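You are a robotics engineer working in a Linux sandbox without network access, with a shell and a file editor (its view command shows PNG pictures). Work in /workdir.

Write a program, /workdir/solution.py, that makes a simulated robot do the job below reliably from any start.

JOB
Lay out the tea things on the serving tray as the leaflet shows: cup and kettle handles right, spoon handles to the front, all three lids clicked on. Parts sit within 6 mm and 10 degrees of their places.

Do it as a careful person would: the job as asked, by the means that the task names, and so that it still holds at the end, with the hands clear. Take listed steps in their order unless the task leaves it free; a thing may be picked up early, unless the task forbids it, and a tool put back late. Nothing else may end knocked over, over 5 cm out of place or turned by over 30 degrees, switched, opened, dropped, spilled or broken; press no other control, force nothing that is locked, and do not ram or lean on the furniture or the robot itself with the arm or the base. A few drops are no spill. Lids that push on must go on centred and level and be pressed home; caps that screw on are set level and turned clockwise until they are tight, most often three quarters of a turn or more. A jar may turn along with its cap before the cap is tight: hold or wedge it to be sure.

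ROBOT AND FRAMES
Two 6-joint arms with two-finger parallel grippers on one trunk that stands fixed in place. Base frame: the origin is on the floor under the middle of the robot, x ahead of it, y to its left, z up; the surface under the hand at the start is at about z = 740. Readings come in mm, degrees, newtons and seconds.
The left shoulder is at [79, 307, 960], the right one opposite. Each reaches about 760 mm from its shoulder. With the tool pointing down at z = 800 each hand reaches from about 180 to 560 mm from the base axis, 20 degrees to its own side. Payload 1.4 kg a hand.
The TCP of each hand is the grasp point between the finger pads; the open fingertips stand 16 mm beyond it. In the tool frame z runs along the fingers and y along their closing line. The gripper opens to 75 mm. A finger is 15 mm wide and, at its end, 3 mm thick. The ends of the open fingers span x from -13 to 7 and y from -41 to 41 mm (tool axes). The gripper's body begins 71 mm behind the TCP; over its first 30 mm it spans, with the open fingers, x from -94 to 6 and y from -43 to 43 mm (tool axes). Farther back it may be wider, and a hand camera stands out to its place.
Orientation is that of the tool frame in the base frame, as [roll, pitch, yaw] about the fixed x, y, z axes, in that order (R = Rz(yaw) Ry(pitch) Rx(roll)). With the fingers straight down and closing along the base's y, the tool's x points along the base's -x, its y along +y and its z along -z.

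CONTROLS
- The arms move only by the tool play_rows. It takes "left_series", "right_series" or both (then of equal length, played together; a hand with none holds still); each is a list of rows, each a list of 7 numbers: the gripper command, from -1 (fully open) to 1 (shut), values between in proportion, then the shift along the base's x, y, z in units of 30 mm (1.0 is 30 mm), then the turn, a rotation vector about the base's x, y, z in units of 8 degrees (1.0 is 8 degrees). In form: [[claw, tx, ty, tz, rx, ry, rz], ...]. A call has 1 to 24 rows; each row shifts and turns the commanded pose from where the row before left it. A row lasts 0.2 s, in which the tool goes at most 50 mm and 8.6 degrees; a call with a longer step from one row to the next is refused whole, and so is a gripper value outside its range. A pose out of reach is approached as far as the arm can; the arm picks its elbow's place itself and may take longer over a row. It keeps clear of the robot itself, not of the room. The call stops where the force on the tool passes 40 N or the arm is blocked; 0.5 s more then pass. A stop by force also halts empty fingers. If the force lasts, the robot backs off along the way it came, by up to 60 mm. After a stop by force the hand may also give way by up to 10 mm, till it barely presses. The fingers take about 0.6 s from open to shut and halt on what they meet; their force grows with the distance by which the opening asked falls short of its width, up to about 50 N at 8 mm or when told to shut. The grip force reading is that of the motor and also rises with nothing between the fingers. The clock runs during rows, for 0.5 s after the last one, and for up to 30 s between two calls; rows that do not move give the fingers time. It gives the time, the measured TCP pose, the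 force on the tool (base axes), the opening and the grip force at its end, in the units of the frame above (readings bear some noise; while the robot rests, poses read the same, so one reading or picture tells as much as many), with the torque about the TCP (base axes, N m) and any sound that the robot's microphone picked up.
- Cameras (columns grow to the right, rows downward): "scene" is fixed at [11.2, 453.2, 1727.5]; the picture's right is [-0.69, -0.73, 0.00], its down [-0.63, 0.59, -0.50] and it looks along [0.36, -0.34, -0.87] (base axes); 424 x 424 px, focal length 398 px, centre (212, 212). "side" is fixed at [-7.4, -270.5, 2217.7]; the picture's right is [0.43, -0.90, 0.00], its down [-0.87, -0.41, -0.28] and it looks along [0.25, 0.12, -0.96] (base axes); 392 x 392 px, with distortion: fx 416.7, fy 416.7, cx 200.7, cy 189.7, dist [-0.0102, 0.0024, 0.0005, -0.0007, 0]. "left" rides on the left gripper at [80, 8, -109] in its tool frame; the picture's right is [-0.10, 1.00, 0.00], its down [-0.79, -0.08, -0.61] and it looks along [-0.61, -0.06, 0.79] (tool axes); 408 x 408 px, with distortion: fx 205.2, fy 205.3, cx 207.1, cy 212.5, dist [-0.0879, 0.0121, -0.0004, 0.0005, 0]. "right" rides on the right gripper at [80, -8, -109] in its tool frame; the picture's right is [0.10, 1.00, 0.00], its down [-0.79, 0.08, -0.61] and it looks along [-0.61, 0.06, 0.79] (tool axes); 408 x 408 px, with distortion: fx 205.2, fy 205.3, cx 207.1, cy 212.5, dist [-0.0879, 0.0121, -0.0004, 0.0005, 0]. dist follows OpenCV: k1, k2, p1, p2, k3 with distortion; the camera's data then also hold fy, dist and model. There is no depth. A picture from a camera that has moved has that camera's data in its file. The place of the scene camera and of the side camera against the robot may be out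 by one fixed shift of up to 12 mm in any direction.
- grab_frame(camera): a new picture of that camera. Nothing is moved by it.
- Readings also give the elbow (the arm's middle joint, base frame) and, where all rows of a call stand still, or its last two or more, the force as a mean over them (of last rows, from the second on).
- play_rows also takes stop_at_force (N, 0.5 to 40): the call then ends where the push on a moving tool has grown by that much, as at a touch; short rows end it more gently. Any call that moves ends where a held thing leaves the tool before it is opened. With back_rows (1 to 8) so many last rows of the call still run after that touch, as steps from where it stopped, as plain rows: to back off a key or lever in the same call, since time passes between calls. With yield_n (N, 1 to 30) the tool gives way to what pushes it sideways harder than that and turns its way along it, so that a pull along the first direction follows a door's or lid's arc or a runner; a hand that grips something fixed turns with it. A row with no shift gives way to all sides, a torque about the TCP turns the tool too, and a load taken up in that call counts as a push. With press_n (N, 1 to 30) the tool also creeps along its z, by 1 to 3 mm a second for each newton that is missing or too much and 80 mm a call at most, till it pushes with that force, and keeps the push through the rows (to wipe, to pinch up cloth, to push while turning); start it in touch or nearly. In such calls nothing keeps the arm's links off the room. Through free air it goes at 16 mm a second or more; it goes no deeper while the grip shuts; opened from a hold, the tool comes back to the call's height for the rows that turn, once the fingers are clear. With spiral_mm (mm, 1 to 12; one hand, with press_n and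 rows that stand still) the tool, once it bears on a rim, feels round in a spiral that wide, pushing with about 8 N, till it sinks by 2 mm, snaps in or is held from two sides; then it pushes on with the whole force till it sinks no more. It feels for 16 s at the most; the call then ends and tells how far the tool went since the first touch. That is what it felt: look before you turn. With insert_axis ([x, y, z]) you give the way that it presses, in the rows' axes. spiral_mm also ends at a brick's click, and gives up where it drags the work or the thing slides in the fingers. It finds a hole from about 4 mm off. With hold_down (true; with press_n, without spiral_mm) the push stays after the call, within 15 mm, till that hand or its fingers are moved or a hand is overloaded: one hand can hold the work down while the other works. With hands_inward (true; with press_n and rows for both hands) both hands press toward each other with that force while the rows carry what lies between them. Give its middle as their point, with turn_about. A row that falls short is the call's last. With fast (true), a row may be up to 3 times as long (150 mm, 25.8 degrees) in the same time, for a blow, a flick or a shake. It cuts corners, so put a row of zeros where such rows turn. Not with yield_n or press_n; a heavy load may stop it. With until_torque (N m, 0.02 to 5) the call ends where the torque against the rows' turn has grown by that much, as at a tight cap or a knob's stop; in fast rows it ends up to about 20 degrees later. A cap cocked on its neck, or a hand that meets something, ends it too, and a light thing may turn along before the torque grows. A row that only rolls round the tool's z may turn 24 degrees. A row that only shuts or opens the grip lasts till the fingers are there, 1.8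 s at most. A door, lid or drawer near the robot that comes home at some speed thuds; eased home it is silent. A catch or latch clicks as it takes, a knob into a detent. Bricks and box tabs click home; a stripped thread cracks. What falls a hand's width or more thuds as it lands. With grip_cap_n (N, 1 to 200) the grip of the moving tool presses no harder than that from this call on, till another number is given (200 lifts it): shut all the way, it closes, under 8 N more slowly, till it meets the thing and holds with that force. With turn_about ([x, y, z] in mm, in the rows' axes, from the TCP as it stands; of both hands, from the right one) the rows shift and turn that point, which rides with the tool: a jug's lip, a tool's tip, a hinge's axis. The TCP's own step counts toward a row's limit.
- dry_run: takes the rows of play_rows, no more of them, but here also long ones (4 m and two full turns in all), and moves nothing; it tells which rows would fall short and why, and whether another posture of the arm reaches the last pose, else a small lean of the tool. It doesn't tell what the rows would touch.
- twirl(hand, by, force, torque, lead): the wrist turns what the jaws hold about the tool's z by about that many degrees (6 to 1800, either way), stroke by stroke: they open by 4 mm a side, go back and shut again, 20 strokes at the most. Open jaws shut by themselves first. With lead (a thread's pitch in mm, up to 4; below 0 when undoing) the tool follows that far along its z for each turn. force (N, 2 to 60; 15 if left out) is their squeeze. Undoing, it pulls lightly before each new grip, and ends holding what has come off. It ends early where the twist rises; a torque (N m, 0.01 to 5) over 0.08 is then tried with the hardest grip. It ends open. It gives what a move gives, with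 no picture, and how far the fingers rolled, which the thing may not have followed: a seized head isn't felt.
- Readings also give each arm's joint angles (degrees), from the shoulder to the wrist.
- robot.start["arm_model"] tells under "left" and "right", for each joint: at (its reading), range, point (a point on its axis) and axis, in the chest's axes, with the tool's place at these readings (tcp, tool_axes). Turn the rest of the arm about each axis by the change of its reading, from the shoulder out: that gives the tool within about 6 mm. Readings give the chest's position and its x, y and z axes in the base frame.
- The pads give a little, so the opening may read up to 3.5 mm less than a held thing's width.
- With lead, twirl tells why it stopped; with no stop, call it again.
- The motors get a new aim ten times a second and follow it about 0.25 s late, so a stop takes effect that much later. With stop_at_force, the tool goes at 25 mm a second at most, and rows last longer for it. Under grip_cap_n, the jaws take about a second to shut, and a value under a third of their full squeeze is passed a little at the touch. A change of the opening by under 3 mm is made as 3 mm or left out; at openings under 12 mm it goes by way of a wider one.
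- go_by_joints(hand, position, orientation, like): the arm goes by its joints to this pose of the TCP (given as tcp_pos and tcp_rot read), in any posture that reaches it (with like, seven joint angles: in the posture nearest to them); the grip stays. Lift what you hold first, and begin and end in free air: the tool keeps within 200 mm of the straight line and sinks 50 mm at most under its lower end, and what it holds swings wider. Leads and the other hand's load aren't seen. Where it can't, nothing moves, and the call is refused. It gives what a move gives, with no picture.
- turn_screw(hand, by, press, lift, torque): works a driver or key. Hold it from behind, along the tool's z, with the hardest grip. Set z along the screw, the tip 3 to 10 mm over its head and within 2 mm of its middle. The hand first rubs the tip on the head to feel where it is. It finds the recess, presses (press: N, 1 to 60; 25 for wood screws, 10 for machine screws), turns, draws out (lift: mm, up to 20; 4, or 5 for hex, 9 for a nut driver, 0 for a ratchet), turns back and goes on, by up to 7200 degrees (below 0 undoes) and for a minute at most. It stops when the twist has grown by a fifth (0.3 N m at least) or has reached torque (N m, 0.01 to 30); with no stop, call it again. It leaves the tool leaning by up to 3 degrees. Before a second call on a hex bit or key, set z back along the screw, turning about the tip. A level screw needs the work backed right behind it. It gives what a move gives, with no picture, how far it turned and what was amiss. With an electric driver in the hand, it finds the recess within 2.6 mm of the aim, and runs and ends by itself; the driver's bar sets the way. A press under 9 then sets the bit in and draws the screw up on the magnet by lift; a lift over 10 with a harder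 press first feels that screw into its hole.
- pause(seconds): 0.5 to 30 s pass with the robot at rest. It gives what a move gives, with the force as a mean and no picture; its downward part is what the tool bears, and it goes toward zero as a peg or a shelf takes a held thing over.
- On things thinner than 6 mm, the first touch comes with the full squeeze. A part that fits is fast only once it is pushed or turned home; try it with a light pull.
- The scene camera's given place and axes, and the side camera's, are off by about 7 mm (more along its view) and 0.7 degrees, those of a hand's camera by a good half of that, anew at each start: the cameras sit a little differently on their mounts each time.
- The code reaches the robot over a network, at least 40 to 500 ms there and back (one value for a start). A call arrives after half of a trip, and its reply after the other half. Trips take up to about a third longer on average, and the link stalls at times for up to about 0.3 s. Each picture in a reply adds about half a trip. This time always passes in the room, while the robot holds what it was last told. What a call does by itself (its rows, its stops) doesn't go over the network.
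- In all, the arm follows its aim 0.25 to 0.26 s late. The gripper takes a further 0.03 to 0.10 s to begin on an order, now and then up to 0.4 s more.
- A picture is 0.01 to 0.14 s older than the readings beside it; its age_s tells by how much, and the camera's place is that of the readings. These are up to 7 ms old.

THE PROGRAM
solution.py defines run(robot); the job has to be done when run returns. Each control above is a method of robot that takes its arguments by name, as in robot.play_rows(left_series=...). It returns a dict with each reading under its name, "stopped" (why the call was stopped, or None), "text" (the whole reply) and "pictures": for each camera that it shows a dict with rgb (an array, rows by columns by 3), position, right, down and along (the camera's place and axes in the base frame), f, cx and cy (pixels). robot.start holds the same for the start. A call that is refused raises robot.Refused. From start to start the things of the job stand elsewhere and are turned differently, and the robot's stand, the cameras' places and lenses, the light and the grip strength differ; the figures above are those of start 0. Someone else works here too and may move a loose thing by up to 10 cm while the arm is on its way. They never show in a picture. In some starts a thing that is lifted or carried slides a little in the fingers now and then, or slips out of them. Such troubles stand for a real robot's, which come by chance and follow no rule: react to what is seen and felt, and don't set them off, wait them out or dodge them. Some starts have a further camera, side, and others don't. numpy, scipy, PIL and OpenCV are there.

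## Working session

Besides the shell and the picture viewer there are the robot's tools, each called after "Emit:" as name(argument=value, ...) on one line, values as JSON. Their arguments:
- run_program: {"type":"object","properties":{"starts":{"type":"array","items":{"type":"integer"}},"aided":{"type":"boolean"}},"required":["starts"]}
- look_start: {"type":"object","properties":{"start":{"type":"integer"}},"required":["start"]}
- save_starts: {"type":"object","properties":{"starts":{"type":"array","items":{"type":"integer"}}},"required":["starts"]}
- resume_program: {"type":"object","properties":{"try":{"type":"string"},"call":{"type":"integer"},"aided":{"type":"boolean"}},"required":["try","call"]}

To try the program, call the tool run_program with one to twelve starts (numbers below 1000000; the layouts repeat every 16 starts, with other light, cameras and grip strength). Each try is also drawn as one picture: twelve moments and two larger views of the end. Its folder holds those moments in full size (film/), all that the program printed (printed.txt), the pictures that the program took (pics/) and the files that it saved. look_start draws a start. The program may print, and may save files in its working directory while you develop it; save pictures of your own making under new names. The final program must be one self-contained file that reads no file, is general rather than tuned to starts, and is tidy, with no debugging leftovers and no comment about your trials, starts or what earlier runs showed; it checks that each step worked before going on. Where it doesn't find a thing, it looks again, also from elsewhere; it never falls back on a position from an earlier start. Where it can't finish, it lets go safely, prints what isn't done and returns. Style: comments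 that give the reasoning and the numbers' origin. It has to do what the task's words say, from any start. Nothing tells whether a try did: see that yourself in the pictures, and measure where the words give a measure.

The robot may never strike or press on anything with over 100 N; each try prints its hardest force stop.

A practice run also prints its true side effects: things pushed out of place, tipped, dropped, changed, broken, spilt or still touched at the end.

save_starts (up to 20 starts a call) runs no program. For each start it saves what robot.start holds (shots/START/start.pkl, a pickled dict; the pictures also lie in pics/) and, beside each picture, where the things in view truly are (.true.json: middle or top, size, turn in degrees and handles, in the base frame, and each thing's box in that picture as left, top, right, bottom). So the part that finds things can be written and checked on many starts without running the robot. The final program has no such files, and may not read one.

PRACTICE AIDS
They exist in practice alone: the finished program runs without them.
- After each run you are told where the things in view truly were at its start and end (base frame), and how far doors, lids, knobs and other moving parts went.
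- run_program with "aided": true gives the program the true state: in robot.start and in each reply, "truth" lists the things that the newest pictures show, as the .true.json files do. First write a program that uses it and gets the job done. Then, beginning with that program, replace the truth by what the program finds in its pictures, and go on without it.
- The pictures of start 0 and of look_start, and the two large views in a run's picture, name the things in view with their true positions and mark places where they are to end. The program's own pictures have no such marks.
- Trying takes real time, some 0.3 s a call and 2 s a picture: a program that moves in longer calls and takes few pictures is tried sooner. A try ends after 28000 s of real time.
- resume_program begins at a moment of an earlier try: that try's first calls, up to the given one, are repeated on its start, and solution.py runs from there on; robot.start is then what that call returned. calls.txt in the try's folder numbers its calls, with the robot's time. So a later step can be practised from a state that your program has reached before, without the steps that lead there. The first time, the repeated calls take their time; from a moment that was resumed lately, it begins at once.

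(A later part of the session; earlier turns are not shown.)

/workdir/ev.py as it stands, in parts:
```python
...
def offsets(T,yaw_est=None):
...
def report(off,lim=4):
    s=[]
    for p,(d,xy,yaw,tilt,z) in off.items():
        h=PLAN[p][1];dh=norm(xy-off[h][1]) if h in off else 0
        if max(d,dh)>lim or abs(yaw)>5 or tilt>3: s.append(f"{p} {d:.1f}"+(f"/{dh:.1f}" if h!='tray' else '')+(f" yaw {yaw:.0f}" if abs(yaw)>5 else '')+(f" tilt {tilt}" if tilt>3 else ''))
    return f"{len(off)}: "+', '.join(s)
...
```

Emit:
run_program(starts=[1012,1013,1014,1015,1016,1017,1018,1019,1020,1021,1022,1023])

```text
start 1012: the program ran to its end; ended at 1202 s after 783 calls; force stops 0; side effects: none; picture: runs/050_start1012/film.png
truly, at the start (base frame, mm): serving tray middle [332.0, 54.0, 749.0], turned -91.0 degrees; small guest kettle middle [496.0, 500.0, 810.0], turned -69.0 degrees; small fluted glass middle [317.0, 493.0, 790.0], turned -69.0 degrees; banded napkin pack middle [370.0, 395.0, 777.0], turned 21.0 degrees; rimmed cork coaster middle [290.0, -576.0, 746.0], turned -131.0 degrees; round napkin stand middle [618.0, -517.0, 768.0], turned -176.0 degrees; blue-rimmed saucer middle [196.0, -305.0, 748.0], turned -90.0 degrees; blue-banded cup middle [359.0, -252.0, 771.0], turned -154.0 degrees; black-handled spoon middle [532.0, -46.0, 745.0], turned 0.0 degrees; blue-rimmed saucer middle [204.0, -450.0, 748.0], turned -84.0 degrees; blue-banded cup middle [370.0, -365.0, 771.0], turned 176.0 degrees; black-handled spoon middle [580.0, -40.0, 745.0], turned -5.0 degrees; pink tea tub middle [567.0, -216.0, 760.0], turned -86.0 degrees; tea bag pack middle [633.0, -383.0, 757.0], turned 61.0 degrees; pink sugar tub middle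 [533.0, -307.0, 760.0], turned 69.0 degrees; sugar sachet pack middle [676.0, -277.0, 757.0], turned 61.0 degrees
truly, at the end (base frame, mm): serving tray middle [332.0, 54.0, 749.0], turned -91.0 degrees; small guest kettle middle [400.0, -102.0, 812.0], turned -91.0 degrees; small fluted glass middle [231.0, -106.0, 798.0], turned -159.0 degrees; banded napkin pack middle [423.0, 211.0, 787.0], turned -92.0 degrees; rimmed cork coaster middle [230.0, -107.0, 752.0], turned 4.0 degrees; round napkin stand middle [422.0, 210.0, 774.0], turned -92.0 degrees; blue-rimmed saucer middle [257.0, 204.0, 754.0], turned -91.0 degrees; blue-banded cup middle [256.0, 25.0, 782.0], turned -90.0 degrees; black-handled spoon middle [256.0, 120.0, 751.0], turned -91.0 degrees; blue-rimmed saucer middle [258.0, 37.0, 754.0], turned -66.0 degrees; blue-banded cup middle [257.0, 193.0, 782.0], turned -90.0 degrees; black-handled spoon middle [252.0, -49.0, 751.0], turned -91.0 degrees; pink tea tub middle [420.0, 118.0, 766.0], turned -90.0 degrees; tea bag pack middle [418.0, 117.0, 767.0], turned 91.0 degrees; pink sugar tub middle [421.0, 41.0, 766.0], turned 90.0 degrees; sugar sachet pack middle [418.0, 41.0, 767.0], turned 91.0 degrees
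The sugar pack needs another go: it isn't there
The tray is laid.

start 1013: the program ran to its end; ended at 1587 s after 817 calls; force stops 0; side effects: none; picture: runs/050_start1013/film.png
truly, at the start (base frame, mm): serving tray middle [318.0, 32.0, 749.0], turned -91.0 degrees; small guest kettle middle [521.0, 466.0, 810.0], turned -96.0 degrees; small fluted glass middle [358.0, 540.0, 790.0], turned -96.0 degrees; banded napkin pack middle [361.0, 429.0, 777.0], turned -6.0 degrees; rimmed cork coaster middle [379.0, -520.0, 746.0], turned 129.0 degrees; round napkin stand middle [641.0, -540.0, 768.0], turned -137.0 degrees; blue-rimmed saucer middle [219.0, -276.0, 748.0], turned -93.0 degrees; blue-banded cup middle [359.0, -259.0, 771.0], turned -131.0 degrees; black-handled spoon middle [528.0, -81.0, 745.0], turned 2.0 degrees; blue-rimmed saucer middle [233.0, -534.0, 748.0], turned 11.0 degrees; blue-banded cup middle [313.0, -400.0, 771.0], turned -171.0 degrees; black-handled spoon middle [590.0, -69.0, 745.0], turned -3.0 degrees; pink tea tub middle [532.0, -252.0, 760.0], turned -96.0 degrees; tea bag pack middle [631.0, -228.0, 757.0], turned 74.0 degrees; pink sugar tub middle [536.0, -337.0, 760.0], turned -77.0 degrees; sugar sachet pack middle [677.0, -313.0, 757.0], turned 156.0 degrees
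truly, at the end (base frame, mm): serving tray middle [317.0, 31.0, 749.0], turned -91.0 degrees; small guest kettle middle [386.0, -126.0, 812.0], turned -92.0 degrees; small fluted glass middle [216.0, -132.0, 798.0], turned 55.0 degrees; banded napkin pack middle [405.0, 189.0, 787.0], turned -90.0 degrees; rimmed cork coaster middle [216.0, -133.0, 752.0], turned 114.0 degrees; round napkin stand middle [405.0, 189.0, 774.0], turned -90.0 degrees; blue-rimmed saucer middle [243.0, 179.0, 754.0], turned -125.0 degrees; blue-banded cup middle [241.0, 3.0, 782.0], turned -93.0 degrees; black-handled spoon middle [241.0, 94.0, 751.0], turned -91.0 degrees; blue-rimmed saucer middle [241.0, 16.0, 754.0], turned 20.0 degrees; blue-banded cup middle [241.0, 164.0, 782.0], turned -90.0 degrees; black-handled spoon middle [237.0, -69.0, 751.0], turned -91.0 degrees; pink tea tub middle [405.0, 95.0, 766.0], turned -91.0 degrees; tea bag pack middle [402.0, 93.0, 767.0], turned 89.0 degrees; pink sugar tub middle [402.0, 18.0, 766.0], turned -91.0 degrees; sugar sachet pack middle [402.0, 17.0, 767.0], turned -91.0 degrees
The tray is laid.

start 1014: the program ran to its end; ended at 1446 s after 842 calls; force stops 0; side effects: none; picture: runs/050_start1014/film.png
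truly, at the start (base frame, mm): serving tray middle [389.0, 66.0, 749.0], turned -90.0 degrees; small guest kettle middle [460.0, 452.0, 810.0], turned -91.0 degrees; small fluted glass middle [291.0, 513.0, 790.0], turned -91.0 degrees; banded napkin pack middle [304.0, 403.0, 777.0], turned -1.0 degrees; rimmed cork coaster middle [414.0, -524.0, 746.0], turned 156.0 degrees; round napkin stand middle [666.0, -486.0, 768.0], turned 42.0 degrees; blue-rimmed saucer middle [255.0, -272.0, 748.0], turned -99.0 degrees; blue-banded cup middle [412.0, -263.0, 771.0], turned -153.0 degrees; black-handled spoon middle [587.0, -39.0, 745.0], turned 7.0 degrees; blue-rimmed saucer middle [263.0, -487.0, 748.0], turned -105.0 degrees; blue-banded cup middle [418.0, -361.0, 771.0], turned -173.0 degrees; black-handled spoon middle [634.0, -46.0, 745.0], turned 0.0 degrees; pink tea tub middle [560.0, -233.0, 760.0], turned -92.0 degrees; tea bag pack middle [662.0, -203.0, 757.0], turned 43.0 degrees; pink sugar tub middle [577.0, -321.0, 760.0], turned -62.0 degrees; sugar sachet pack middle [711.0, -290.0, 757.0], turned -123.0 degrees
truly, at the end (base frame, mm): serving tray middle [390.0, 67.0, 749.0], turned -90.0 degrees; small guest kettle middle [465.0, -84.0, 812.0], turned -90.0 degrees; small fluted glass middle [292.0, -96.0, 798.0], turned -12.0 degrees; banded napkin pack middle [480.0, 223.0, 787.0], turned -89.0 degrees; rimmed cork coaster middle [291.0, -98.0, 752.0], turned 169.0 degrees; round napkin stand middle [478.0, 226.0, 774.0], turned 91.0 degrees; blue-rimmed saucer middle [314.0, 213.0, 754.0], turned -131.0 degrees; blue-banded cup middle [313.0, 202.0, 782.0], turned -89.0 degrees; black-handled spoon middle [312.0, 128.0, 751.0], turned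 -89.0 degrees; blue-rimmed saucer middle [313.0, 48.0, 754.0], turned 124.0 degrees; blue-banded cup middle [313.0, 34.0, 782.0], turned -90.0 degrees; black-handled spoon middle [313.0, -35.0, 751.0], turned -90.0 degrees; pink tea tub middle [480.0, 130.0, 766.0], turned -90.0 degrees; tea bag pack middle [480.0, 130.0, 767.0], turned 91.0 degrees; pink sugar tub middle [480.0, 55.0, 766.0], turned -90.0 degrees; sugar sachet pack middle [479.0, 56.0, 767.0], turned -90.0 degrees
The sugar pack needs another go: stopped in row 5 (right hand): the held thing left the tool; the commanded pose is now the measured one
The tray is laid.

start 1015: the program ran to its end; ended at 1787 s after 1024 calls; force stops 0; side effects: none; picture: runs/050_start1015/film.png
truly, at the start (base frame, mm): serving tray middle [359.0, 32.0, 749.0], turned -91.0 degrees; small guest kettle middle [465.0, 423.0, 810.0], turned -93.0 degrees; small fluted glass middle [298.0, 489.0, 790.0], turned -93.0 degrees; banded napkin pack middle [307.0, 378.0, 777.0], turned -3.0 degrees; rimmed cork coaster middle [407.0, -479.0, 746.0], turned -89.0 degrees; round napkin stand middle [746.0, -439.0, 768.0], turned 134.0 degrees; blue-rimmed saucer middle [266.0, -296.0, 748.0], turned -79.0 degrees; blue-banded cup middle [401.0, -243.0, 771.0], turned 179.0 degrees; black-handled spoon middle [564.0, -33.0, 745.0], turned -22.0 degrees; blue-rimmed saucer middle [287.0, -493.0, 748.0], turned 88.0 degrees; blue-banded cup middle [405.0, -369.0, 771.0], turned 174.0 degrees; black-handled spoon middle [639.0, -25.0, 745.0], turned 4.0 degrees; pink tea tub middle [532.0, -277.0, 760.0], turned -95.0 degrees; tea bag pack middle [693.0, -184.0, 757.0], turned -91.0 degrees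; pink sugar tub middle [810.0, -211.0, 760.0], turned -76.0 degrees; sugar sachet pack middle [581.0, -157.0, 757.0], turned -13.0 degrees
truly, at the end (base frame, mm): serving tray middle [359.0, 33.0, 749.0], turned -91.0 degrees; small guest kettle middle [433.0, -121.0, 812.0], turned -89.0 degrees; small fluted glass middle [258.0, -128.0, 798.0], turned 118.0 degrees; banded napkin pack middle [450.0, 190.0, 787.0], turned -93.0 degrees; rimmed cork coaster middle [259.0, -131.0, 752.0], turned 91.0 degrees; round napkin stand middle [450.0, 190.0, 774.0], turned -90.0 degrees; blue-rimmed saucer middle [282.0, 16.0, 754.0], turned -83.0 degrees; blue-banded cup middle [284.0, 3.0, 782.0], turned -91.0 degrees; black-handled spoon middle [281.0, 99.0, 751.0], turned -90.0 degrees; blue-rimmed saucer middle [286.0, 180.0, 754.0], turned 142.0 degrees; blue-banded cup middle [285.0, 167.0, 782.0], turned -90.0 degrees; black-handled spoon middle [279.0, -66.0, 751.0], turned -91.0 degrees; pink tea tub middle [448.0, 96.0, 766.0], turned -88.0 degrees; tea bag pack middle [449.0, 97.0, 767.0], turned -89.0 degrees; pink sugar tub middle [448.0, 20.0, 766.0], turned 89.0 degrees; sugar sachet pack middle [447.0, 19.0, 767.0], turned 89.0 degrees
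The sugar pack needs another go: it isn't there
The tray is laid.

start 1016: the program ran to its end; ended at 1853 s after 944 calls; force stops 0; side effects: none; picture: runs/050_start1016/film.png
truly, at the start (base frame, mm): serving tray middle [334.0, -10.0, 749.0], turned -91.0 degrees; small guest kettle middle [421.0, 396.0, 810.0], turned -86.0 degrees; small fluted glass middle [248.0, 439.0, 790.0], turned -86.0 degrees; banded napkin pack middle [271.0, 331.0, 777.0], turned 4.0 degrees; rimmed cork coaster middle [367.0, -569.0, 746.0], turned 38.0 degrees; round napkin stand middle [730.0, -564.0, 768.0], turned 22.0 degrees; blue-rimmed saucer middle [203.0, -326.0, 748.0], turned -85.0 degrees; blue-banded cup middle [354.0, -316.0, 771.0], turned -150.0 degrees; black-handled spoon middle [542.0, -91.0, 745.0], turned 3.0 degrees; blue-rimmed saucer middle [225.0, -499.0, 748.0], turned -99.0 degrees; blue-banded cup middle [361.0, -417.0, 771.0], turned 157.0 degrees; black-handled spoon middle [591.0, -118.0, 745.0], turned 0.0 degrees; pink tea tub middle [595.0, -423.0, 760.0], turned 175.0 degrees; tea bag pack middle [679.0, -344.0, 757.0], turned -97.0 degrees; pink sugar tub middle [493.0, -351.0, 760.0], turned 41.0 degrees; sugar sachet pack middle [559.0, -250.0, 757.0], turned -115.0 degrees
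truly, at the end (base frame, mm): serving tray middle [334.0, -10.0, 749.0], turned -91.0 degrees; small guest kettle middle [405.0, -166.0, 812.0], turned -90.0 degrees; small fluted glass middle [233.0, -174.0, 798.0], turned 152.0 degrees; banded napkin pack middle [422.0, 147.0, 789.0], turned -92.0 degrees; rimmed cork coaster middle [232.0, -172.0, 752.0], turned 173.0 degrees; round napkin stand middle [421.0, 147.0, 776.0], turned 90.0 degrees; blue-rimmed saucer middle [257.0, 137.0, 754.0], turned -96.0 degrees; blue-banded cup middle [255.0, -41.0, 782.0], turned -92.0 degrees; black-handled spoon middle [258.0, 53.0, 751.0], turned -91.0 degrees; blue-rimmed saucer middle [256.0, -28.0, 754.0], turned -71.0 degrees; blue-banded cup middle [257.0, 124.0, 782.0], turned -90.0 degrees; black-handled spoon middle [257.0, -111.0, 751.0], turned -91.0 degrees; pink tea tub middle [422.0, 52.0, 766.0], turned -89.0 degrees; tea bag pack middle [419.0, 52.0, 767.0], turned -89.0 degrees; pink sugar tub middle [421.0, -25.0, 766.0], turned 89.0 degrees; sugar sachet pack middle [420.0, -27.0, 767.0], turned -90.0 degrees
The tea lid needs another go: stopped in row 7 (right hand): the held thing left the tool; the commanded pose is now the measured one
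The tray is laid.

start 1017: the program ran to its end; ended at 1560 s after 911 calls; force stops 0; side effects: none; picture: runs/050_start1017/film.png
truly, at the start (base frame, mm): serving tray middle [375.0, 79.0, 749.0], turned -90.0 degrees; small guest kettle middle [451.0, 543.0, 810.0], turned -74.0 degrees; small fluted glass middle [272.0, 549.0, 790.0], turned -74.0 degrees; banded napkin pack middle [318.0, 448.0, 777.0], turned 16.0 degrees; rimmed cork coaster middle [418.0, -520.0, 746.0], turned 164.0 degrees; round napkin stand middle [665.0, -464.0, 768.0], turned -177.0 degrees; blue-rimmed saucer middle [270.0, -245.0, 748.0], turned -80.0 degrees; blue-banded cup middle [404.0, -216.0, 771.0], turned -150.0 degrees; black-handled spoon middle [590.0, -7.0, 745.0], turned 2.0 degrees; blue-rimmed saucer middle [273.0, -389.0, 748.0], turned -95.0 degrees; blue-banded cup middle [403.0, -364.0, 771.0], turned 6.0 degrees; black-handled spoon middle [641.0, 18.0, 745.0], turned -2.0 degrees; pink tea tub middle [516.0, -185.0, 760.0], turned -92.0 degrees; tea bag pack middle [659.0, -140.0, 757.0], turned 109.0 degrees; pink sugar tub middle [531.0, -275.0, 760.0], turned 10.0 degrees; sugar sachet pack middle [633.0, -306.0, 757.0], turned -72.0 degrees
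truly, at the end (base frame, mm): serving tray middle [376.0, 79.0, 749.0], turned -90.0 degrees; small guest kettle middle [448.0, -74.0, 812.0], turned -90.0 degrees; small fluted glass middle [278.0, -82.0, 798.0], turned -13.0 degrees; banded napkin pack middle [464.0, 237.0, 787.0], turned -90.0 degrees; rimmed cork coaster middle [276.0, -83.0, 752.0], turned 118.0 degrees; round napkin stand middle [464.0, 237.0, 774.0], turned -91.0 degrees; blue-rimmed saucer middle [298.0, 60.0, 754.0], turned -64.0 degrees; blue-banded cup middle [303.0, 215.0, 782.0], turned -91.0 degrees; black-handled spoon middle [301.0, 144.0, 751.0], turned -90.0 degrees; blue-rimmed saucer middle [303.0, 225.0, 754.0], turned -86.0 degrees; blue-banded cup middle [299.0, 48.0, 782.0], turned -91.0 degrees; black-handled spoon middle [298.0, -22.0, 751.0], turned -91.0 degrees; pink tea tub middle [465.0, 144.0, 766.0], turned -90.0 degrees; tea bag pack middle [464.0, 144.0, 767.0], turned 89.0 degrees; pink sugar tub middle [466.0, 66.0, 766.0], turned 90.0 degrees; wrapped toffee middle [350.0, -80.0, 753.0], turned -91.0 degrees
The tray is laid.

start 1018: the program ran to its end; ended at 1366 s after 829 calls; force stops 0; side effects: none; picture: runs/050_start1018/film.png
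truly, at the start (base frame, mm): serving tray middle [311.0, -6.0, 749.0], turned -85.0 degrees; small guest kettle middle [509.0, 419.0, 810.0], turned -92.0 degrees; small fluted glass middle [341.0, 482.0, 790.0], turned -92.0 degrees; banded napkin pack middle [352.0, 372.0, 777.0], turned -2.0 degrees; rimmed cork coaster middle [370.0, -595.0, 746.0], turned -124.0 degrees; round napkin stand middle [704.0, -554.0, 768.0], turned -10.0 degrees; blue-rimmed saucer middle [221.0, -330.0, 748.0], turned -84.0 degrees; blue-banded cup middle [354.0, -316.0, 771.0], turned -150.0 degrees; black-handled spoon middle [523.0, -128.0, 745.0], turned -11.0 degrees; blue-rimmed saucer middle [220.0, -531.0, 748.0], turned -108.0 degrees; blue-banded cup middle [359.0, -454.0, 771.0], turned 162.0 degrees; black-handled spoon middle [592.0, -53.0, 745.0], turned 8.0 degrees; pink tea tub middle [553.0, -237.0, 760.0], turned 98.0 degrees; tea bag pack middle [525.0, -359.0, 757.0], turned 84.0 degrees; pink sugar tub middle [738.0, -266.0, 760.0], turned -105.0 degrees; sugar sachet pack middle [708.0, -426.0, 757.0], turned 18.0 degrees
truly, at the end (base frame, mm): serving tray middle [316.0, -8.0, 749.0], turned -84.0 degrees; small guest kettle middle [405.0, -153.0, 812.0], turned -84.0 degrees; small fluted glass middle [236.0, -179.0, 798.0], turned 110.0 degrees; banded napkin pack middle [387.0, 162.0, 787.0], turned -84.0 degrees; rimmed cork coaster middle [236.0, -181.0, 752.0], turned 33.0 degrees; round napkin stand middle [388.0, 159.0, 774.0], turned 96.0 degrees; blue-rimmed saucer middle [224.0, 128.0, 754.0], turned -111.0 degrees; blue-banded cup middle [226.0, 116.0, 782.0], turned -84.0 degrees; black-handled spoon middle [233.0, 49.0, 751.0],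 turned -84.0 degrees; blue-rimmed saucer middle [241.0, -34.0, 754.0], turned 179.0 degrees; blue-banded cup middle [242.0, -47.0, 782.0], turned -84.0 degrees; black-handled spoon middle [249.0, -117.0, 751.0], turned -85.0 degrees; pink tea tub middle [397.0, 67.0, 766.0], turned 96.0 degrees; tea bag pack middle [396.0, 67.0, 767.0], turned 96.0 degrees; pink sugar tub middle [406.0, -13.0, 766.0], turned -83.0 degrees; sugar sachet pack middle [405.0, -15.0, 767.0], turned 96.0 degrees
The tray is laid.

start 1019: the program ran to its end; ended at 1242 s after 710 calls; force stops 0; side effects: none; picture: runs/050_start1019/film.png
truly, at the start (base frame, mm): serving tray middle [337.0, 42.0, 749.0], turned -91.0 degrees; small guest kettle middle [439.0, 421.0, 810.0], turned -97.0 degrees; small fluted glass middle [277.0, 498.0, 790.0], turned -97.0 degrees; banded napkin pack middle [279.0, 387.0, 777.0], turned -7.0 degrees; rimmed cork coaster middle [360.0, -490.0, 746.0], turned -163.0 degrees; round napkin stand middle [653.0, -511.0, 768.0], turned 54.0 degrees; blue-rimmed saucer middle [221.0, -262.0, 748.0], turned -99.0 degrees; blue-banded cup middle [353.0, -235.0, 771.0], turned -9.0 degrees; black-handled spoon middle [529.0, 19.0, 745.0], turned 0.0 degrees; blue-rimmed saucer middle [204.0, -420.0, 748.0], turned -97.0 degrees; blue-banded cup middle [361.0, -361.0, 771.0], turned 160.0 degrees; black-handled spoon middle [567.0, -110.0, 745.0], turned 0.0 degrees; pink tea tub middle [701.0, -368.0, 760.0], turned 176.0 degrees; tea bag pack middle [444.0, -235.0, 757.0], turned 175.0 degrees; pink sugar tub middle [539.0, -321.0, 760.0], turned 34.0 degrees; sugar sachet pack middle [685.0, -258.0, 757.0], turned 123.0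 degrees
truly, at the end (base frame, mm): serving tray middle [337.0, 41.0, 749.0], turned -91.0 degrees; small guest kettle middle [405.0, -116.0, 812.0], turned -88.0 degrees; small fluted glass middle [236.0, -118.0, 798.0], turned 98.0 degrees; banded napkin pack middle [428.0, 199.0, 789.0], turned -94.0 degrees; rimmed cork coaster middle [234.0, -121.0, 752.0], turned 1.0 degrees; round napkin stand middle [427.0, 195.0, 776.0], turned 88.0 degrees; blue-rimmed saucer middle [265.0, 188.0, 754.0], turned -131.0 degrees; blue-banded cup middle [262.0, 11.0, 782.0], turned -92.0 degrees; black-handled spoon middle [263.0, 108.0, 751.0], turned -91.0 degrees; blue-rimmed saucer middle [259.0, 22.0, 754.0], turned -141.0 degrees; blue-banded cup middle [264.0, 177.0, 782.0], turned -91.0 degrees; black-handled spoon middle [258.0, -59.0, 751.0], turned -92.0 degrees; pink tea tub middle [428.0, 104.0, 766.0], turned -92.0 degrees; tea bag pack middle [426.0, 106.0, 767.0], turned 88.0 degrees; pink sugar tub middle [426.0, 26.0, 766.0], turned 89.0 degrees; sugar sachet pack middle [424.0, 27.0, 767.0], turned 88.0 degrees
The tray is laid.

start 1020: the program ran to its end; ended at 1384 s after 899 calls; force stops 0; side effects: none; picture: runs/050_start1020/film.png
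truly, at the start (base frame, mm): serving tray middle [368.0, 134.0, 749.0], turned -84.0 degrees; small guest kettle middle [506.0, 540.0, 810.0], turned -91.0 degrees; small fluted glass middle [337.0, 599.0, 790.0], turned -91.0 degrees; banded napkin pack middle [350.0, 489.0, 777.0], turned -1.0 degrees; rimmed cork coaster middle [413.0, -428.0, 746.0], turned -101.0 degrees; round napkin stand middle [715.0, -449.0, 768.0], turned -112.0 degrees; blue-rimmed saucer middle [252.0, -233.0, 748.0], turned -95.0 degrees; blue-banded cup middle [414.0, -212.0, 771.0], turned -157.0 degrees; black-handled spoon middle [586.0, 108.0, 745.0], turned -7.0 degrees; blue-rimmed saucer middle [271.0, -477.0, 748.0], turned 98.0 degrees; blue-banded cup middle [419.0, -321.0, 771.0], turned 32.0 degrees; black-handled spoon middle [584.0, -41.0, 745.0], turned -12.0 degrees; pink tea tub middle [553.0, -204.0, 760.0], turned -76.0 degrees; tea bag pack middle [784.0, -217.0, 757.0], turned -45.0 degrees; pink sugar tub middle [572.0, -296.0, 760.0], turned -86.0 degrees; sugar sachet pack middle [673.0, -224.0, 757.0], turned 62.0 degrees
truly, at the end (base frame, mm): serving tray middle [368.0, 134.0, 749.0], turned -84.0 degrees; small guest kettle middle [454.0, -9.0, 812.0], turned -84.0 degrees; small fluted glass middle [287.0, -37.0, 798.0], turned -25.0 degrees; banded napkin pack middle [441.0, 299.0, 787.0], turned -85.0 degrees; rimmed cork coaster middle [287.0, -39.0, 752.0], turned 98.0 degrees; round napkin stand middle [440.0, 297.0, 774.0], turned -86.0 degrees; blue-rimmed saucer middle [293.0, 106.0, 754.0], turned -74.0 degrees; blue-banded cup middle [275.0, 260.0, 782.0], turned -88.0 degrees; black-handled spoon middle [283.0, 190.0, 751.0], turned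 -84.0 degrees; blue-rimmed saucer middle [276.0, 271.0, 754.0], turned 145.0 degrees; blue-banded cup middle [294.0, 96.0, 782.0], turned -85.0 degrees; black-handled spoon middle [300.0, 28.0, 751.0], turned -85.0 degrees; pink tea tub middle [451.0, 207.0, 766.0], turned 96.0 degrees; tea bag pack middle [450.0, 209.0, 767.0], turned -84.0 degrees; pink sugar tub middle [458.0, 130.0, 766.0], turned 95.0 degrees; sugar sachet pack middle [457.0, 128.0, 767.0], turned 95.0 degrees
The tea tub needs another go: it isn't there
The tray is laid.

start 1021: the program ran to its end; ended at 2182 s after 1425 calls; force stops 0; side effects: none; picture: runs/050_start1021/film.png
truly, at the start (base frame, mm): serving tray middle [336.0, 51.0, 749.0], turned -89.0 degrees; small guest kettle middle [473.0, 480.0, 810.0], turned -87.0 degrees; small fluted glass middle [300.0, 526.0, 790.0], turned -87.0 degrees; banded napkin pack middle [321.0, 417.0, 777.0], turned 3.0 degrees; rimmed cork coaster middle [340.0, -496.0, 746.0], turned 150.0 degrees; round napkin stand middle [674.0, -518.0, 768.0], turned -165.0 degrees; blue-rimmed saucer middle [216.0, -258.0, 748.0], turned -84.0 degrees; blue-banded cup middle [367.0, -246.0, 771.0], turned -149.0 degrees; black-handled spoon middle [529.0, -34.0, 745.0], turned 1.0 degrees; blue-rimmed saucer middle [205.0, -470.0, 748.0], turned -89.0 degrees; blue-banded cup middle [355.0, -354.0, 771.0], turned 176.0 degrees; black-handled spoon middle [592.0, -23.0, 745.0], turned -1.0 degrees; pink tea tub middle [642.0, -337.0, 760.0], turned -111.0 degrees; tea bag pack middle [557.0, -246.0, 757.0], turned 83.0 degrees; pink sugar tub middle [480.0, -320.0, 760.0], turned -78.0 degrees; sugar sachet pack middle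 [547.0, -165.0, 757.0], turned 82.0 degrees
truly, at the end (base frame, mm): serving tray middle [336.0, 51.0, 749.0], turned -89.0 degrees; small guest kettle middle [409.0, -101.0, 812.0], turned -89.0 degrees; small fluted glass middle [300.0, 526.0, 790.0], turned -87.0 degrees; banded napkin pack middle [419.0, 209.0, 787.0], turned -90.0 degrees; rimmed cork coaster middle [385.0, -403.0, 774.0], turned 169.0 degrees; round napkin stand middle [419.0, 209.0, 774.0], turned -88.0 degrees; blue-rimmed saucer middle [255.0, 201.0, 755.0], turned -108.0 degrees; blue-banded cup middle [255.0, 185.0, 782.0], turned -88.0 degrees; black-handled spoon middle [256.0, 114.0, 751.0], turned -89.0 degrees; blue-rimmed saucer middle [257.0, 30.0, 754.0], turned -62.0 degrees; blue-banded cup middle [257.0, 16.0, 782.0], turned -89.0 degrees; black-handled spoon middle [259.0, -53.0, 751.0], turned -90.0 degrees; pink tea tub middle [424.0, 119.0, 766.0], turned -89.0 degrees; tea bag pack middle [422.0, 119.0, 767.0], turned 91.0 degrees; pink sugar tub middle [423.0, 40.0, 766.0], turned -88.0 degrees; sugar sachet pack middle [423.0, 38.0, 767.0], turned 92.0 degrees
The tea lid needs another go: stopped in row 5 (right hand): the held thing left the tool; the commanded pose is now the measured one
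The coaster needs another go: stopped in row 10 (right hand): the held thing left the tool; the commanded pose is now the measured one
The coaster needs another go: the jaws missed it
The cup needs another go: the fingers have come down on something
Not done: the coaster (coaster): the coaster is not to be seen
Not done: the glass (glass): it isn't in its place

start 1022: the program ran to its end; ended at 1686 s after 914 calls; force stops 0; side effects: none; picture: runs/050_start1022/film.png
truly, at the start (base frame, mm): serving tray middle [307.0, 32.0, 749.0], turned -88.0 degrees; small guest kettle middle [507.0, 495.0, 810.0], turned -66.0 degrees; small fluted glass middle [329.0, 477.0, 790.0], turned -66.0 degrees; banded napkin pack middle [388.0, 383.0, 777.0], turned 24.0 degrees; rimmed cork coaster middle [337.0, -512.0, 746.0], turned 180.0 degrees; round napkin stand middle [616.0, -438.0, 768.0], turned 153.0 degrees; blue-rimmed saucer middle [202.0, -310.0, 748.0], turned -89.0 degrees; blue-banded cup middle [361.0, -272.0, 771.0], turned -149.0 degrees; black-handled spoon middle [508.0, 4.0, 745.0], turned 8.0 degrees; blue-rimmed saucer middle [214.0, -465.0, 748.0], turned -93.0 degrees; blue-banded cup middle [352.0, -399.0, 771.0], turned -176.0 degrees; black-handled spoon middle [561.0, 11.0, 745.0], turned -2.0 degrees; pink tea tub middle [492.0, -242.0, 760.0], turned -88.0 degrees; tea bag pack middle [618.0, -227.0, 757.0], turned 92.0 degrees; pink sugar tub middle [479.0, -321.0, 760.0], turned -97.0 degrees; sugar sachet pack middle [606.0, -317.0, 757.0], turned -110.0 degrees
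truly, at the end (base frame, mm): serving tray middle [304.0, 30.0, 749.0], turned -87.0 degrees; small guest kettle middle [383.0, -122.0, 812.0], turned -88.0 degrees; small fluted glass middle [216.0, -138.0, 798.0], turned -107.0 degrees; banded napkin pack middle [382.0, 195.0, 787.0], turned -84.0 degrees; rimmed cork coaster middle [213.0, -139.0, 752.0], turned -87.0 degrees; round napkin stand middle [384.0, 192.0, 774.0], turned -84.0 degrees; blue-rimmed saucer middle [222.0, 173.0, 754.0], turned -98.0 degrees; blue-banded cup middle [231.0, -4.0, 782.0], turned -89.0 degrees; black-handled spoon middle [223.0, 92.0, 751.0], turned -87.0 degrees; blue-rimmed saucer middle [231.0, 9.0, 754.0], turned -48.0 degrees; blue-banded cup middle [225.0, 161.0, 782.0], turned -88.0 degrees; black-handled spoon middle [233.0, -74.0, 751.0], turned -87.0 degrees; pink tea tub middle [390.0, 100.0, 766.0], turned -86.0 degrees; tea bag pack middle [389.0, 99.0, 767.0], turned 94.0 degrees; pink sugar tub middle [393.0, 21.0, 766.0], turned -88.0 degrees; sugar sachet pack middle [391.0, 21.0, 767.0], turned -88.0 degrees
The tea lid needs another go: it isn't there
The tray is laid.

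start 1023: the program ran to its end; ended at 1307 s after 820 calls; force stops 0; side effects: none; picture: runs/050_start1023/film.png
truly, at the start (base frame, mm): serving tray middle [321.0, 43.0, 749.0], turned -87.0 degrees; small guest kettle middle [468.0, 454.0, 810.0], turned -92.0 degrees; small fluted glass middle [300.0, 516.0, 790.0], turned -92.0 degrees; banded napkin pack middle [312.0, 405.0, 777.0], turned -2.0 degrees; rimmed cork coaster middle [362.0, -462.0, 746.0], turned -99.0 degrees; round napkin stand middle [719.0, -437.0, 768.0], turned -140.0 degrees; blue-rimmed saucer middle [215.0, -289.0, 748.0], turned -93.0 degrees; blue-banded cup middle [377.0, -256.0, 771.0], turned -163.0 degrees; black-handled spoon middle [524.0, -22.0, 745.0], turned -1.0 degrees; blue-rimmed saucer middle [249.0, -505.0, 748.0], turned -178.0 degrees; blue-banded cup middle [353.0, -360.0, 771.0], turned 155.0 degrees; black-handled spoon middle [594.0, -37.0, 745.0], turned -6.0 degrees; pink tea tub middle [574.0, -251.0, 760.0], turned -84.0 degrees; tea bag pack middle [685.0, -162.0, 757.0], turned 160.0 degrees; pink sugar tub middle [520.0, -337.0, 760.0], turned -74.0 degrees; sugar sachet pack middle [554.0, -163.0, 757.0], turned -172.0 degrees
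truly, at the end (base frame, mm): serving tray middle [321.0, 43.0, 749.0], turned -87.0 degrees; small guest kettle middle [402.0, -107.0, 812.0], turned -87.0 degrees; small fluted glass middle [231.0, -123.0, 798.0], turned -28.0 degrees; banded napkin pack middle [401.0, 205.0, 787.0], turned -87.0 degrees; rimmed cork coaster middle [231.0, -125.0, 752.0], turned 21.0 degrees; round napkin stand middle [401.0, 203.0, 774.0], turned -86.0 degrees; blue-rimmed saucer middle [246.0, 20.0, 754.0], turned -98.0 degrees; blue-banded cup middle [249.0, 7.0, 782.0], turned -92.0 degrees; black-handled spoon middle [239.0, 103.0, 751.0], turned -87.0 degrees; blue-rimmed saucer middle [237.0, 184.0, 754.0], turned -115.0 degrees; blue-banded cup middle [239.0, 174.0, 782.0], turned -87.0 degrees; black-handled spoon middle [248.0, -62.0, 751.0], turned -87.0 degrees; pink tea tub middle [407.0, 113.0, 766.0], turned -86.0 degrees; tea bag pack middle [407.0, 113.0, 767.0], turned -86.0 degrees; pink sugar tub middle [411.0, 33.0, 766.0], turned -86.0 degrees; wrapped toffee middle [304.0, -121.0, 753.0], turned 93.0 degrees
The tray is laid.
```

```bash
cd /workdir; cat ev.py; ls runs/050_start1021; cat runs/050_start1021/printed.txt | head
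```

```text
"""ev.py RUN... : true end offsets (tray frame), from the last truth in the log"""
from lib import *
TN={'kettle':'kettle','glass':'glass','napkin pack':'napkin pack','coaster':'coaster','stand':'napkin stand','saucer':'saucer','cup':'cup','spoon':'spoon','tea tub':'tea tub','sugar tub':'sugar tub','tea pack':'bag pack','sugar pack':'sachet'}
PER={'kettle':360,'cup':360,'spoon':360,'glass':0,'coaster':0,'saucer':0}
def offsets(T,yaw_est=None):
    t=[t for t in T if 'tray' in t['name']][0];y=t['yaw'] if yaw_est is None else t['yaw']+np.clip(wrap(yaw_est-t['yaw']),-.5,.5)
    tt=stood(*t['centre'][:2],TABLE,y);out={}
    for place,(name,host,foot,_) in PLAN.items():
        if name not in TN: continue
        xy=np.array({**RINGS,**FRAMES}[place if host=='tray' else host][:2]);G=tt@shift(xy[0]+.8,xy[1]+(2.3 if xy[1]>0 else .9));o=[]
        for t in T:
            if TN[name] in t['name']:
                P=stood(*t['centre'][:2],0,t['yaw'])@shift({'kettle':-22.5,'cup':-13.3}.get(name,0));D=inv(G)@P
                o.append((norm(D[:2,3]),D[:2,3],wrap(yaw_of(D),PER.get(name,180) or 1e-3),t.get('tilt',0),t['centre'][2]))
        if o: out[place]=min(o,key=lambda e:e[0])
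    return out
def report(off,lim=4):
    s=[]
    for p,(d,xy,yaw,tilt,z) in off.items():
        h=PLAN[p][1];dh=norm(xy-off[h][1]) if h in off else 0
        if max(d,dh)>lim or abs(yaw)>5 or tilt>3: s.append(f"{p} {d:.1f}"+(f"/{dh:.1f}" if h!='tray' else '')+(f" yaw {yaw:.0f}" if abs(yaw)>5 else '')+(f" tilt {tilt}" if tilt>3 else ''))
    return f"{len(off)}: "+', '.join(s)
if __name__=='__main__':
    ALL={}
    for r in sys.argv[1:]:
        d=pickle.load(open(f'runs/{r}/log.pkl','rb'));T={}
        last=d.get('truth') or d['log'][-1]['truth']
        off=offsets(last,yaw_of(d['tray']));print(r,report(off))
        for p,v in off.items(): ALL.setdefault(p,[]).append([*v[1],v[2]])
    if len(sys.argv)>4:
        for p,v in ALL.items():
            v=np.array(v);v=v[norm(v[:,:2])<12];print(f'{p:13s} mean',v.mean(0).round(1),'sd',v.std(0).round(1))
calls.txt
film
film.png
pics
printed.txt
solution.py
The tea lid needs another go: stopped in row 5 (right hand): the held thing left the tool; the commanded pose is now the measured one
The coaster needs another go: stopped in row 10 (right hand): the held thing left the tool; the commanded pose is now the measured one
The coaster needs another go: the jaws missed it
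The cup needs another go: the fingers have come down on something
Not done: the coaster (coaster): the coaster is not to be seen
Not done: the glass (glass): it isn't in its place
```

View /workdir/runs/050_start1021/film.png

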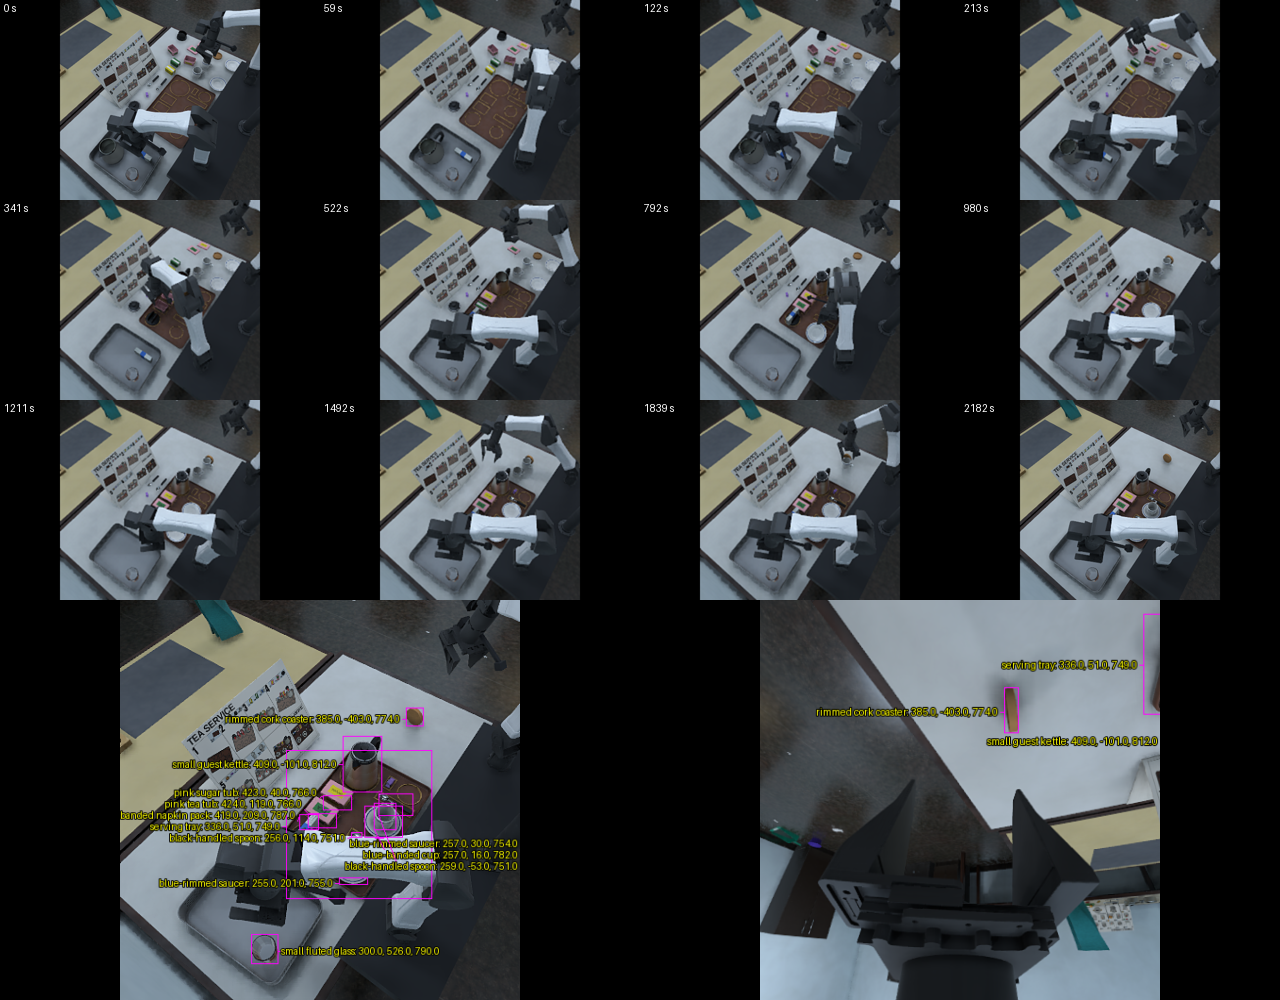

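```bash
cd /workdir && cat > m050.txt <<'EOF'
1012 tray 332 54 -91;kettle 400 -102 -91;glass 231 -106 0;napkin pack 423 211 -92;coaster 230 -107 0;napkin stand 422 210 -92;saucer 257 204 0;cup 256 25 -90;spoon 256 120 -91;saucer 258 37 0;cup 257 193 -90;spoon 252 -49 -91;tea tub 420 118 -90;bag pack 418 117 91;sugar tub 421 41 90;sachet 418 41 91
1013 tray 317 31 -91;kettle 386 -126 -92;glass 216 -132 0;napkin pack 405 189 -90;coaster 216 -133 0;napkin stand 405 189 -90;saucer 243 179 0;cup 241 3 -93;spoon 241 94 -91;saucer 241 16 0;cup 241 164 -90;spoon 237 -69 -91;tea tub 405 95 -91;bag pack 402 93 89;sugar tub 402 18 -91;sachet 402 17 -91
1014 tray 390 67 -90;kettle 465 -84 -90;glass 292 -96 0;napkin pack 480 223 -89;coaster 291 -98 0;napkin stand 478 226 91;saucer 314 213 0;cup 313 202 -89;spoon 312 128 -89;saucer 313 48 0;cup 313 34 -90;spoon 313 -35 -90;tea tub 480 130 -90;bag pack 480 130 91;sugar tub 480 55 -90;sachet 479 56 -90
1015 tray 359 33 -91;kettle 433 -121 -89;glass 258 -128 0;napkin pack 450 190 -93;coaster 259 -131 0;napkin stand 450 190 -90;saucer 282 16 0;cup 284 3 -91;spoon 281 99 -90;saucer 286 180 0;cup 285 167 -90;spoon 279 -66 -91;tea tub 448 96 -88;bag pack 449 97 -89;sugar tub 448 20 89;sachet 447 19 89
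1016 tray 334 -10 -91;kettle 405 -166 -90;glass 233 -174 0;napkin pack 422 147 -92;coaster 232 -172 0;napkin stand 421 147 90;saucer 257 137 0;cup 255 -41 -92;spoon 258 53 -91;saucer 256 -28 0;cup 257 124 -90;spoon 257 -111 -91;tea tub 422 52 -89;bag pack 419 52 -89;sugar tub 421 -25 89;sachet 420 -27 -90
1017 tray 376 79 -90;kettle 448 -74 -90;glass 278 -82 0;napkin pack 464 237 -90;coaster 276 -83 0;napkin stand 464 237 -91;saucer 298 60 0;cup 303 215 -91;spoon 301 144 -90;saucer 303 225 0;cup 299 48 -91;spoon 298 -22 -91;tea tub 465 144 -90;bag pack 464 144 89;sugar tub 466 66 90
1018 tray 316 -8 -84;kettle 405 -153 -84;glass 236 -179 0;napkin pack 387 162 -84;coaster 236 -181 0;napkin stand 388 159 96;saucer 224 128 0;cup 226 116 -84;spoon 233 49 -84;saucer 241 -34 0;cup 242 -47 -84;spoon 249 -117 -85;tea tub 397 67 96;bag pack 396 67 96;sugar tub 406 -13 -83;sachet 405 -15 96
1019 tray 337 41 -91;kettle 405 -116 -88;glass 236 -118 0;napkin pack 428 199 -94;coaster 234 -121 0;napkin stand 427 195 88;saucer 265 188 0;cup 262 11 -92;spoon 263 108 -91;saucer 259 22 0;cup 264 177 -91;spoon 258 -59 -92;tea tub 428 104 -92;bag pack 426 106 88;sugar tub 426 26 89;sachet 424 27 88
1020 tray 368 134 -84;kettle 454 -9 -84;glass 287 -37 0;napkin pack 441 299 -85;coaster 287 -39 0;napkin stand 440 297 -86;saucer 293 106 0;cup 275 260 -88;spoon 283 190 -84;saucer 276 271 0;cup 294 96 -85;spoon 300 28 -85;tea tub 451 207 96;bag pack 450 209 -84;sugar tub 458 130 95;sachet 457 128 95
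1022 tray 304 30 -87;kettle 383 -122 -88;glass 216 -138 0;napkin pack 382 195 -84;coaster 213 -139 0;napkin stand 384 192 -84;saucer 222 173 0;cup 231 -4 -89;spoon 223 92 -87;saucer 231 9 0;cup 225 161 -88;spoon 233 -74 -87;tea tub 390 100 -86;bag pack 389 99 94;sugar tub 393 21 -88;sachet 391 21 -88
1023 tray 321 43 -87;kettle 402 -107 -87;glass 231 -123 0;napkin pack 401 205 -87;coaster 231 -125 0;napkin stand 401 203 -86;saucer 246 20 0;cup 249 7 -92;spoon 239 103 -87;saucer 237 184 0;cup 239 174 -87;spoon 248 -62 -87;tea tub 407 113 -86;bag pack 407 113 -86;sugar tub 411 33 -86
EOF
cat > mm.py <<'EOF'
from ev import *
for l in open(sys.argv[1]):
    s,l=l.split(' ',1);T=[]
    for e in l.split(';'):
        *n,x,y,a=e.split();T.append(dict(name=' '.join(n),centre=[float(x),float(y),0],yaw=float(a)))
    off=offsets(T);w=max(off,key=lambda p:off[p][0]);print(s,'worst',w,round(off[w][0],1),'yaw',round(max(abs(v[2]) for v in off.values())),'|',report(off,3.5))
EOF
python3 mm.py m050.txt; ls runs/050_start1012/pics | tail -12; ls runs/050_start1012/film; cat ps.py
```

```text
1012 worst left cup 4.5 yaw 2 | 15: tea pack 3.7/2.2, right spoon 3.6, left cup 4.5/2.3
1013 worst tea pack 4.7 yaw 2 | 15: stand 3.8, sugar 4.2, sugar pack 3.7/1.0, tea pack 4.7/3.6, napkins 3.8/0.0
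1014 worst kettle 3.5 yaw 1 | 15: kettle 3.5, napkins 2.1/3.6
1015 worst coaster 3.0 yaw 3 | 15: 
1016 worst tea pack 4.7 yaw 2 | 15: stand 4.4, tea pack 4.7/3.0, left saucer 3.6, left cup 3.5/0.3
1017 worst left cup 4.2 yaw 1 | 14: left cup 4.2/3.3
1018 worst napkins 4.1 yaw 1 | 15: napkins 4.1/3.2
1019 worst kettle 4.3 yaw 3 | 15: kettle 4.3, napkins 2.1/4.1, glass 2.1/3.6, right cup 2.2/4.2
1020 worst kettle 4.2 yaw 4 | 15: kettle 4.2, right spoon 3.6
1022 worst left cup 4.6 yaw 3 | 15: napkins 3.8/3.6, left cup 4.6/2.8
1023 worst right cup 3.5 yaw 5 | 14: left cup 2.0/3.5
826_right.json
826_right.png
828_right.json
828_right.png
830_right.json
830_right.png
832_right.json
832_right.png
835_left.json
835_left.png
837_left.json
837_left.png
00_0s.png
01_45s.png
02_94s.png
03_141s.png
04_211s.png
05_293s.png
06_407s.png
07_561s.png
08_772s.png
09_904s.png
10_1059s.png
11_1202s.png
"""ps.py RUN t0 t1 [cols scale]: sheet of the program's pictures between robot times"""
import sys,glob,cv2,numpy as np,os
r,t0,t1=sys.argv[1],float(sys.argv[2]),float(sys.argv[3]);cols=int(sys.argv[4]) if len(sys.argv)>4 else 5;s=float(sys.argv[5]) if len(sys.argv)>5 else .7
g=[l.split() for l in open(f'runs/{r}/calls.txt') if 'grab_frame' in l]
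P=[p for p in sorted(glob.glob(f'runs/{r}/pics/*.png'),key=lambda p:int(os.path.basename(p).split('_')[0])) if not os.path.basename(p).startswith('000')]
assert len(P)==len(g),(len(P),len(g))
ims=[]
for p,l in zip(P,g):
    if t0<=float(l[1])<=t1:
        im=cv2.imread(p)[:300];im=(np.clip(im*(235/np.percentile(im,99))/255,0,1)**.8*255).astype(np.uint8);im=cv2.resize(im,None,fx=s,fy=s,interpolation=cv2.INTER_AREA)
        cv2.putText(im,f"{l[0]} {float(l[1]):.0f}s {p.split('_')[-1][0]}",(3,14),0,.5,(0,0,255),1);ims.append(im)
while len(ims)%cols: ims.append(ims[0]*0)
cv2.imwrite('v/ps.png',np.vstack([np.hstack(ims[k:k+cols]) for k in range(0,len(ims),cols)]))
```

```bash
cd /workdir && cat > ends.py <<'EOF'
"""ends.py RUN starts...: the last review's pictures"""
import sys,glob,cv2,numpy as np,os
rows=[]
for s in sys.argv[2:]:
    P=sorted(glob.glob(f'runs/{sys.argv[1]}_start{s}/pics/*.png'),key=lambda p:int(os.path.basename(p).split('_')[0]))
    h=[p.split('_')[-1][0] for p in P];k=max(i for i in range(len(P)-3) if h[i:i+4]==list('rrll'))
    ims=[]
    for p in (P[k],P[k+1],P[k+3]):
        im=cv2.imread(p)[10:235,40:370];im=(np.clip(im*(235/np.percentile(im,99))/255,0,1)**.8*255).astype(np.uint8);im=cv2.resize(im,None,fx=1.3,fy=1.3,interpolation=cv2.INTER_CUBIC)
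        cv2.putText(im,f"{s} -{len(P)-k-4}",(3,14),0,.5,(0,0,255),1);ims.append(im)
    rows.append(np.hstack(ims))
cv2.imwrite('v/ends.png',np.vstack(rows))
EOF
python3 ends.py 050 1012 1013 1014 1015; cp v/ends.png v/e1.png; python3 ends.py 050 1016 1017 1018 1019; cp v/ends.png v/e2.png; python3 ends.py 050 1020 1022 1023; cp v/ends.png v/e3.png
```

```text
(no output)
```

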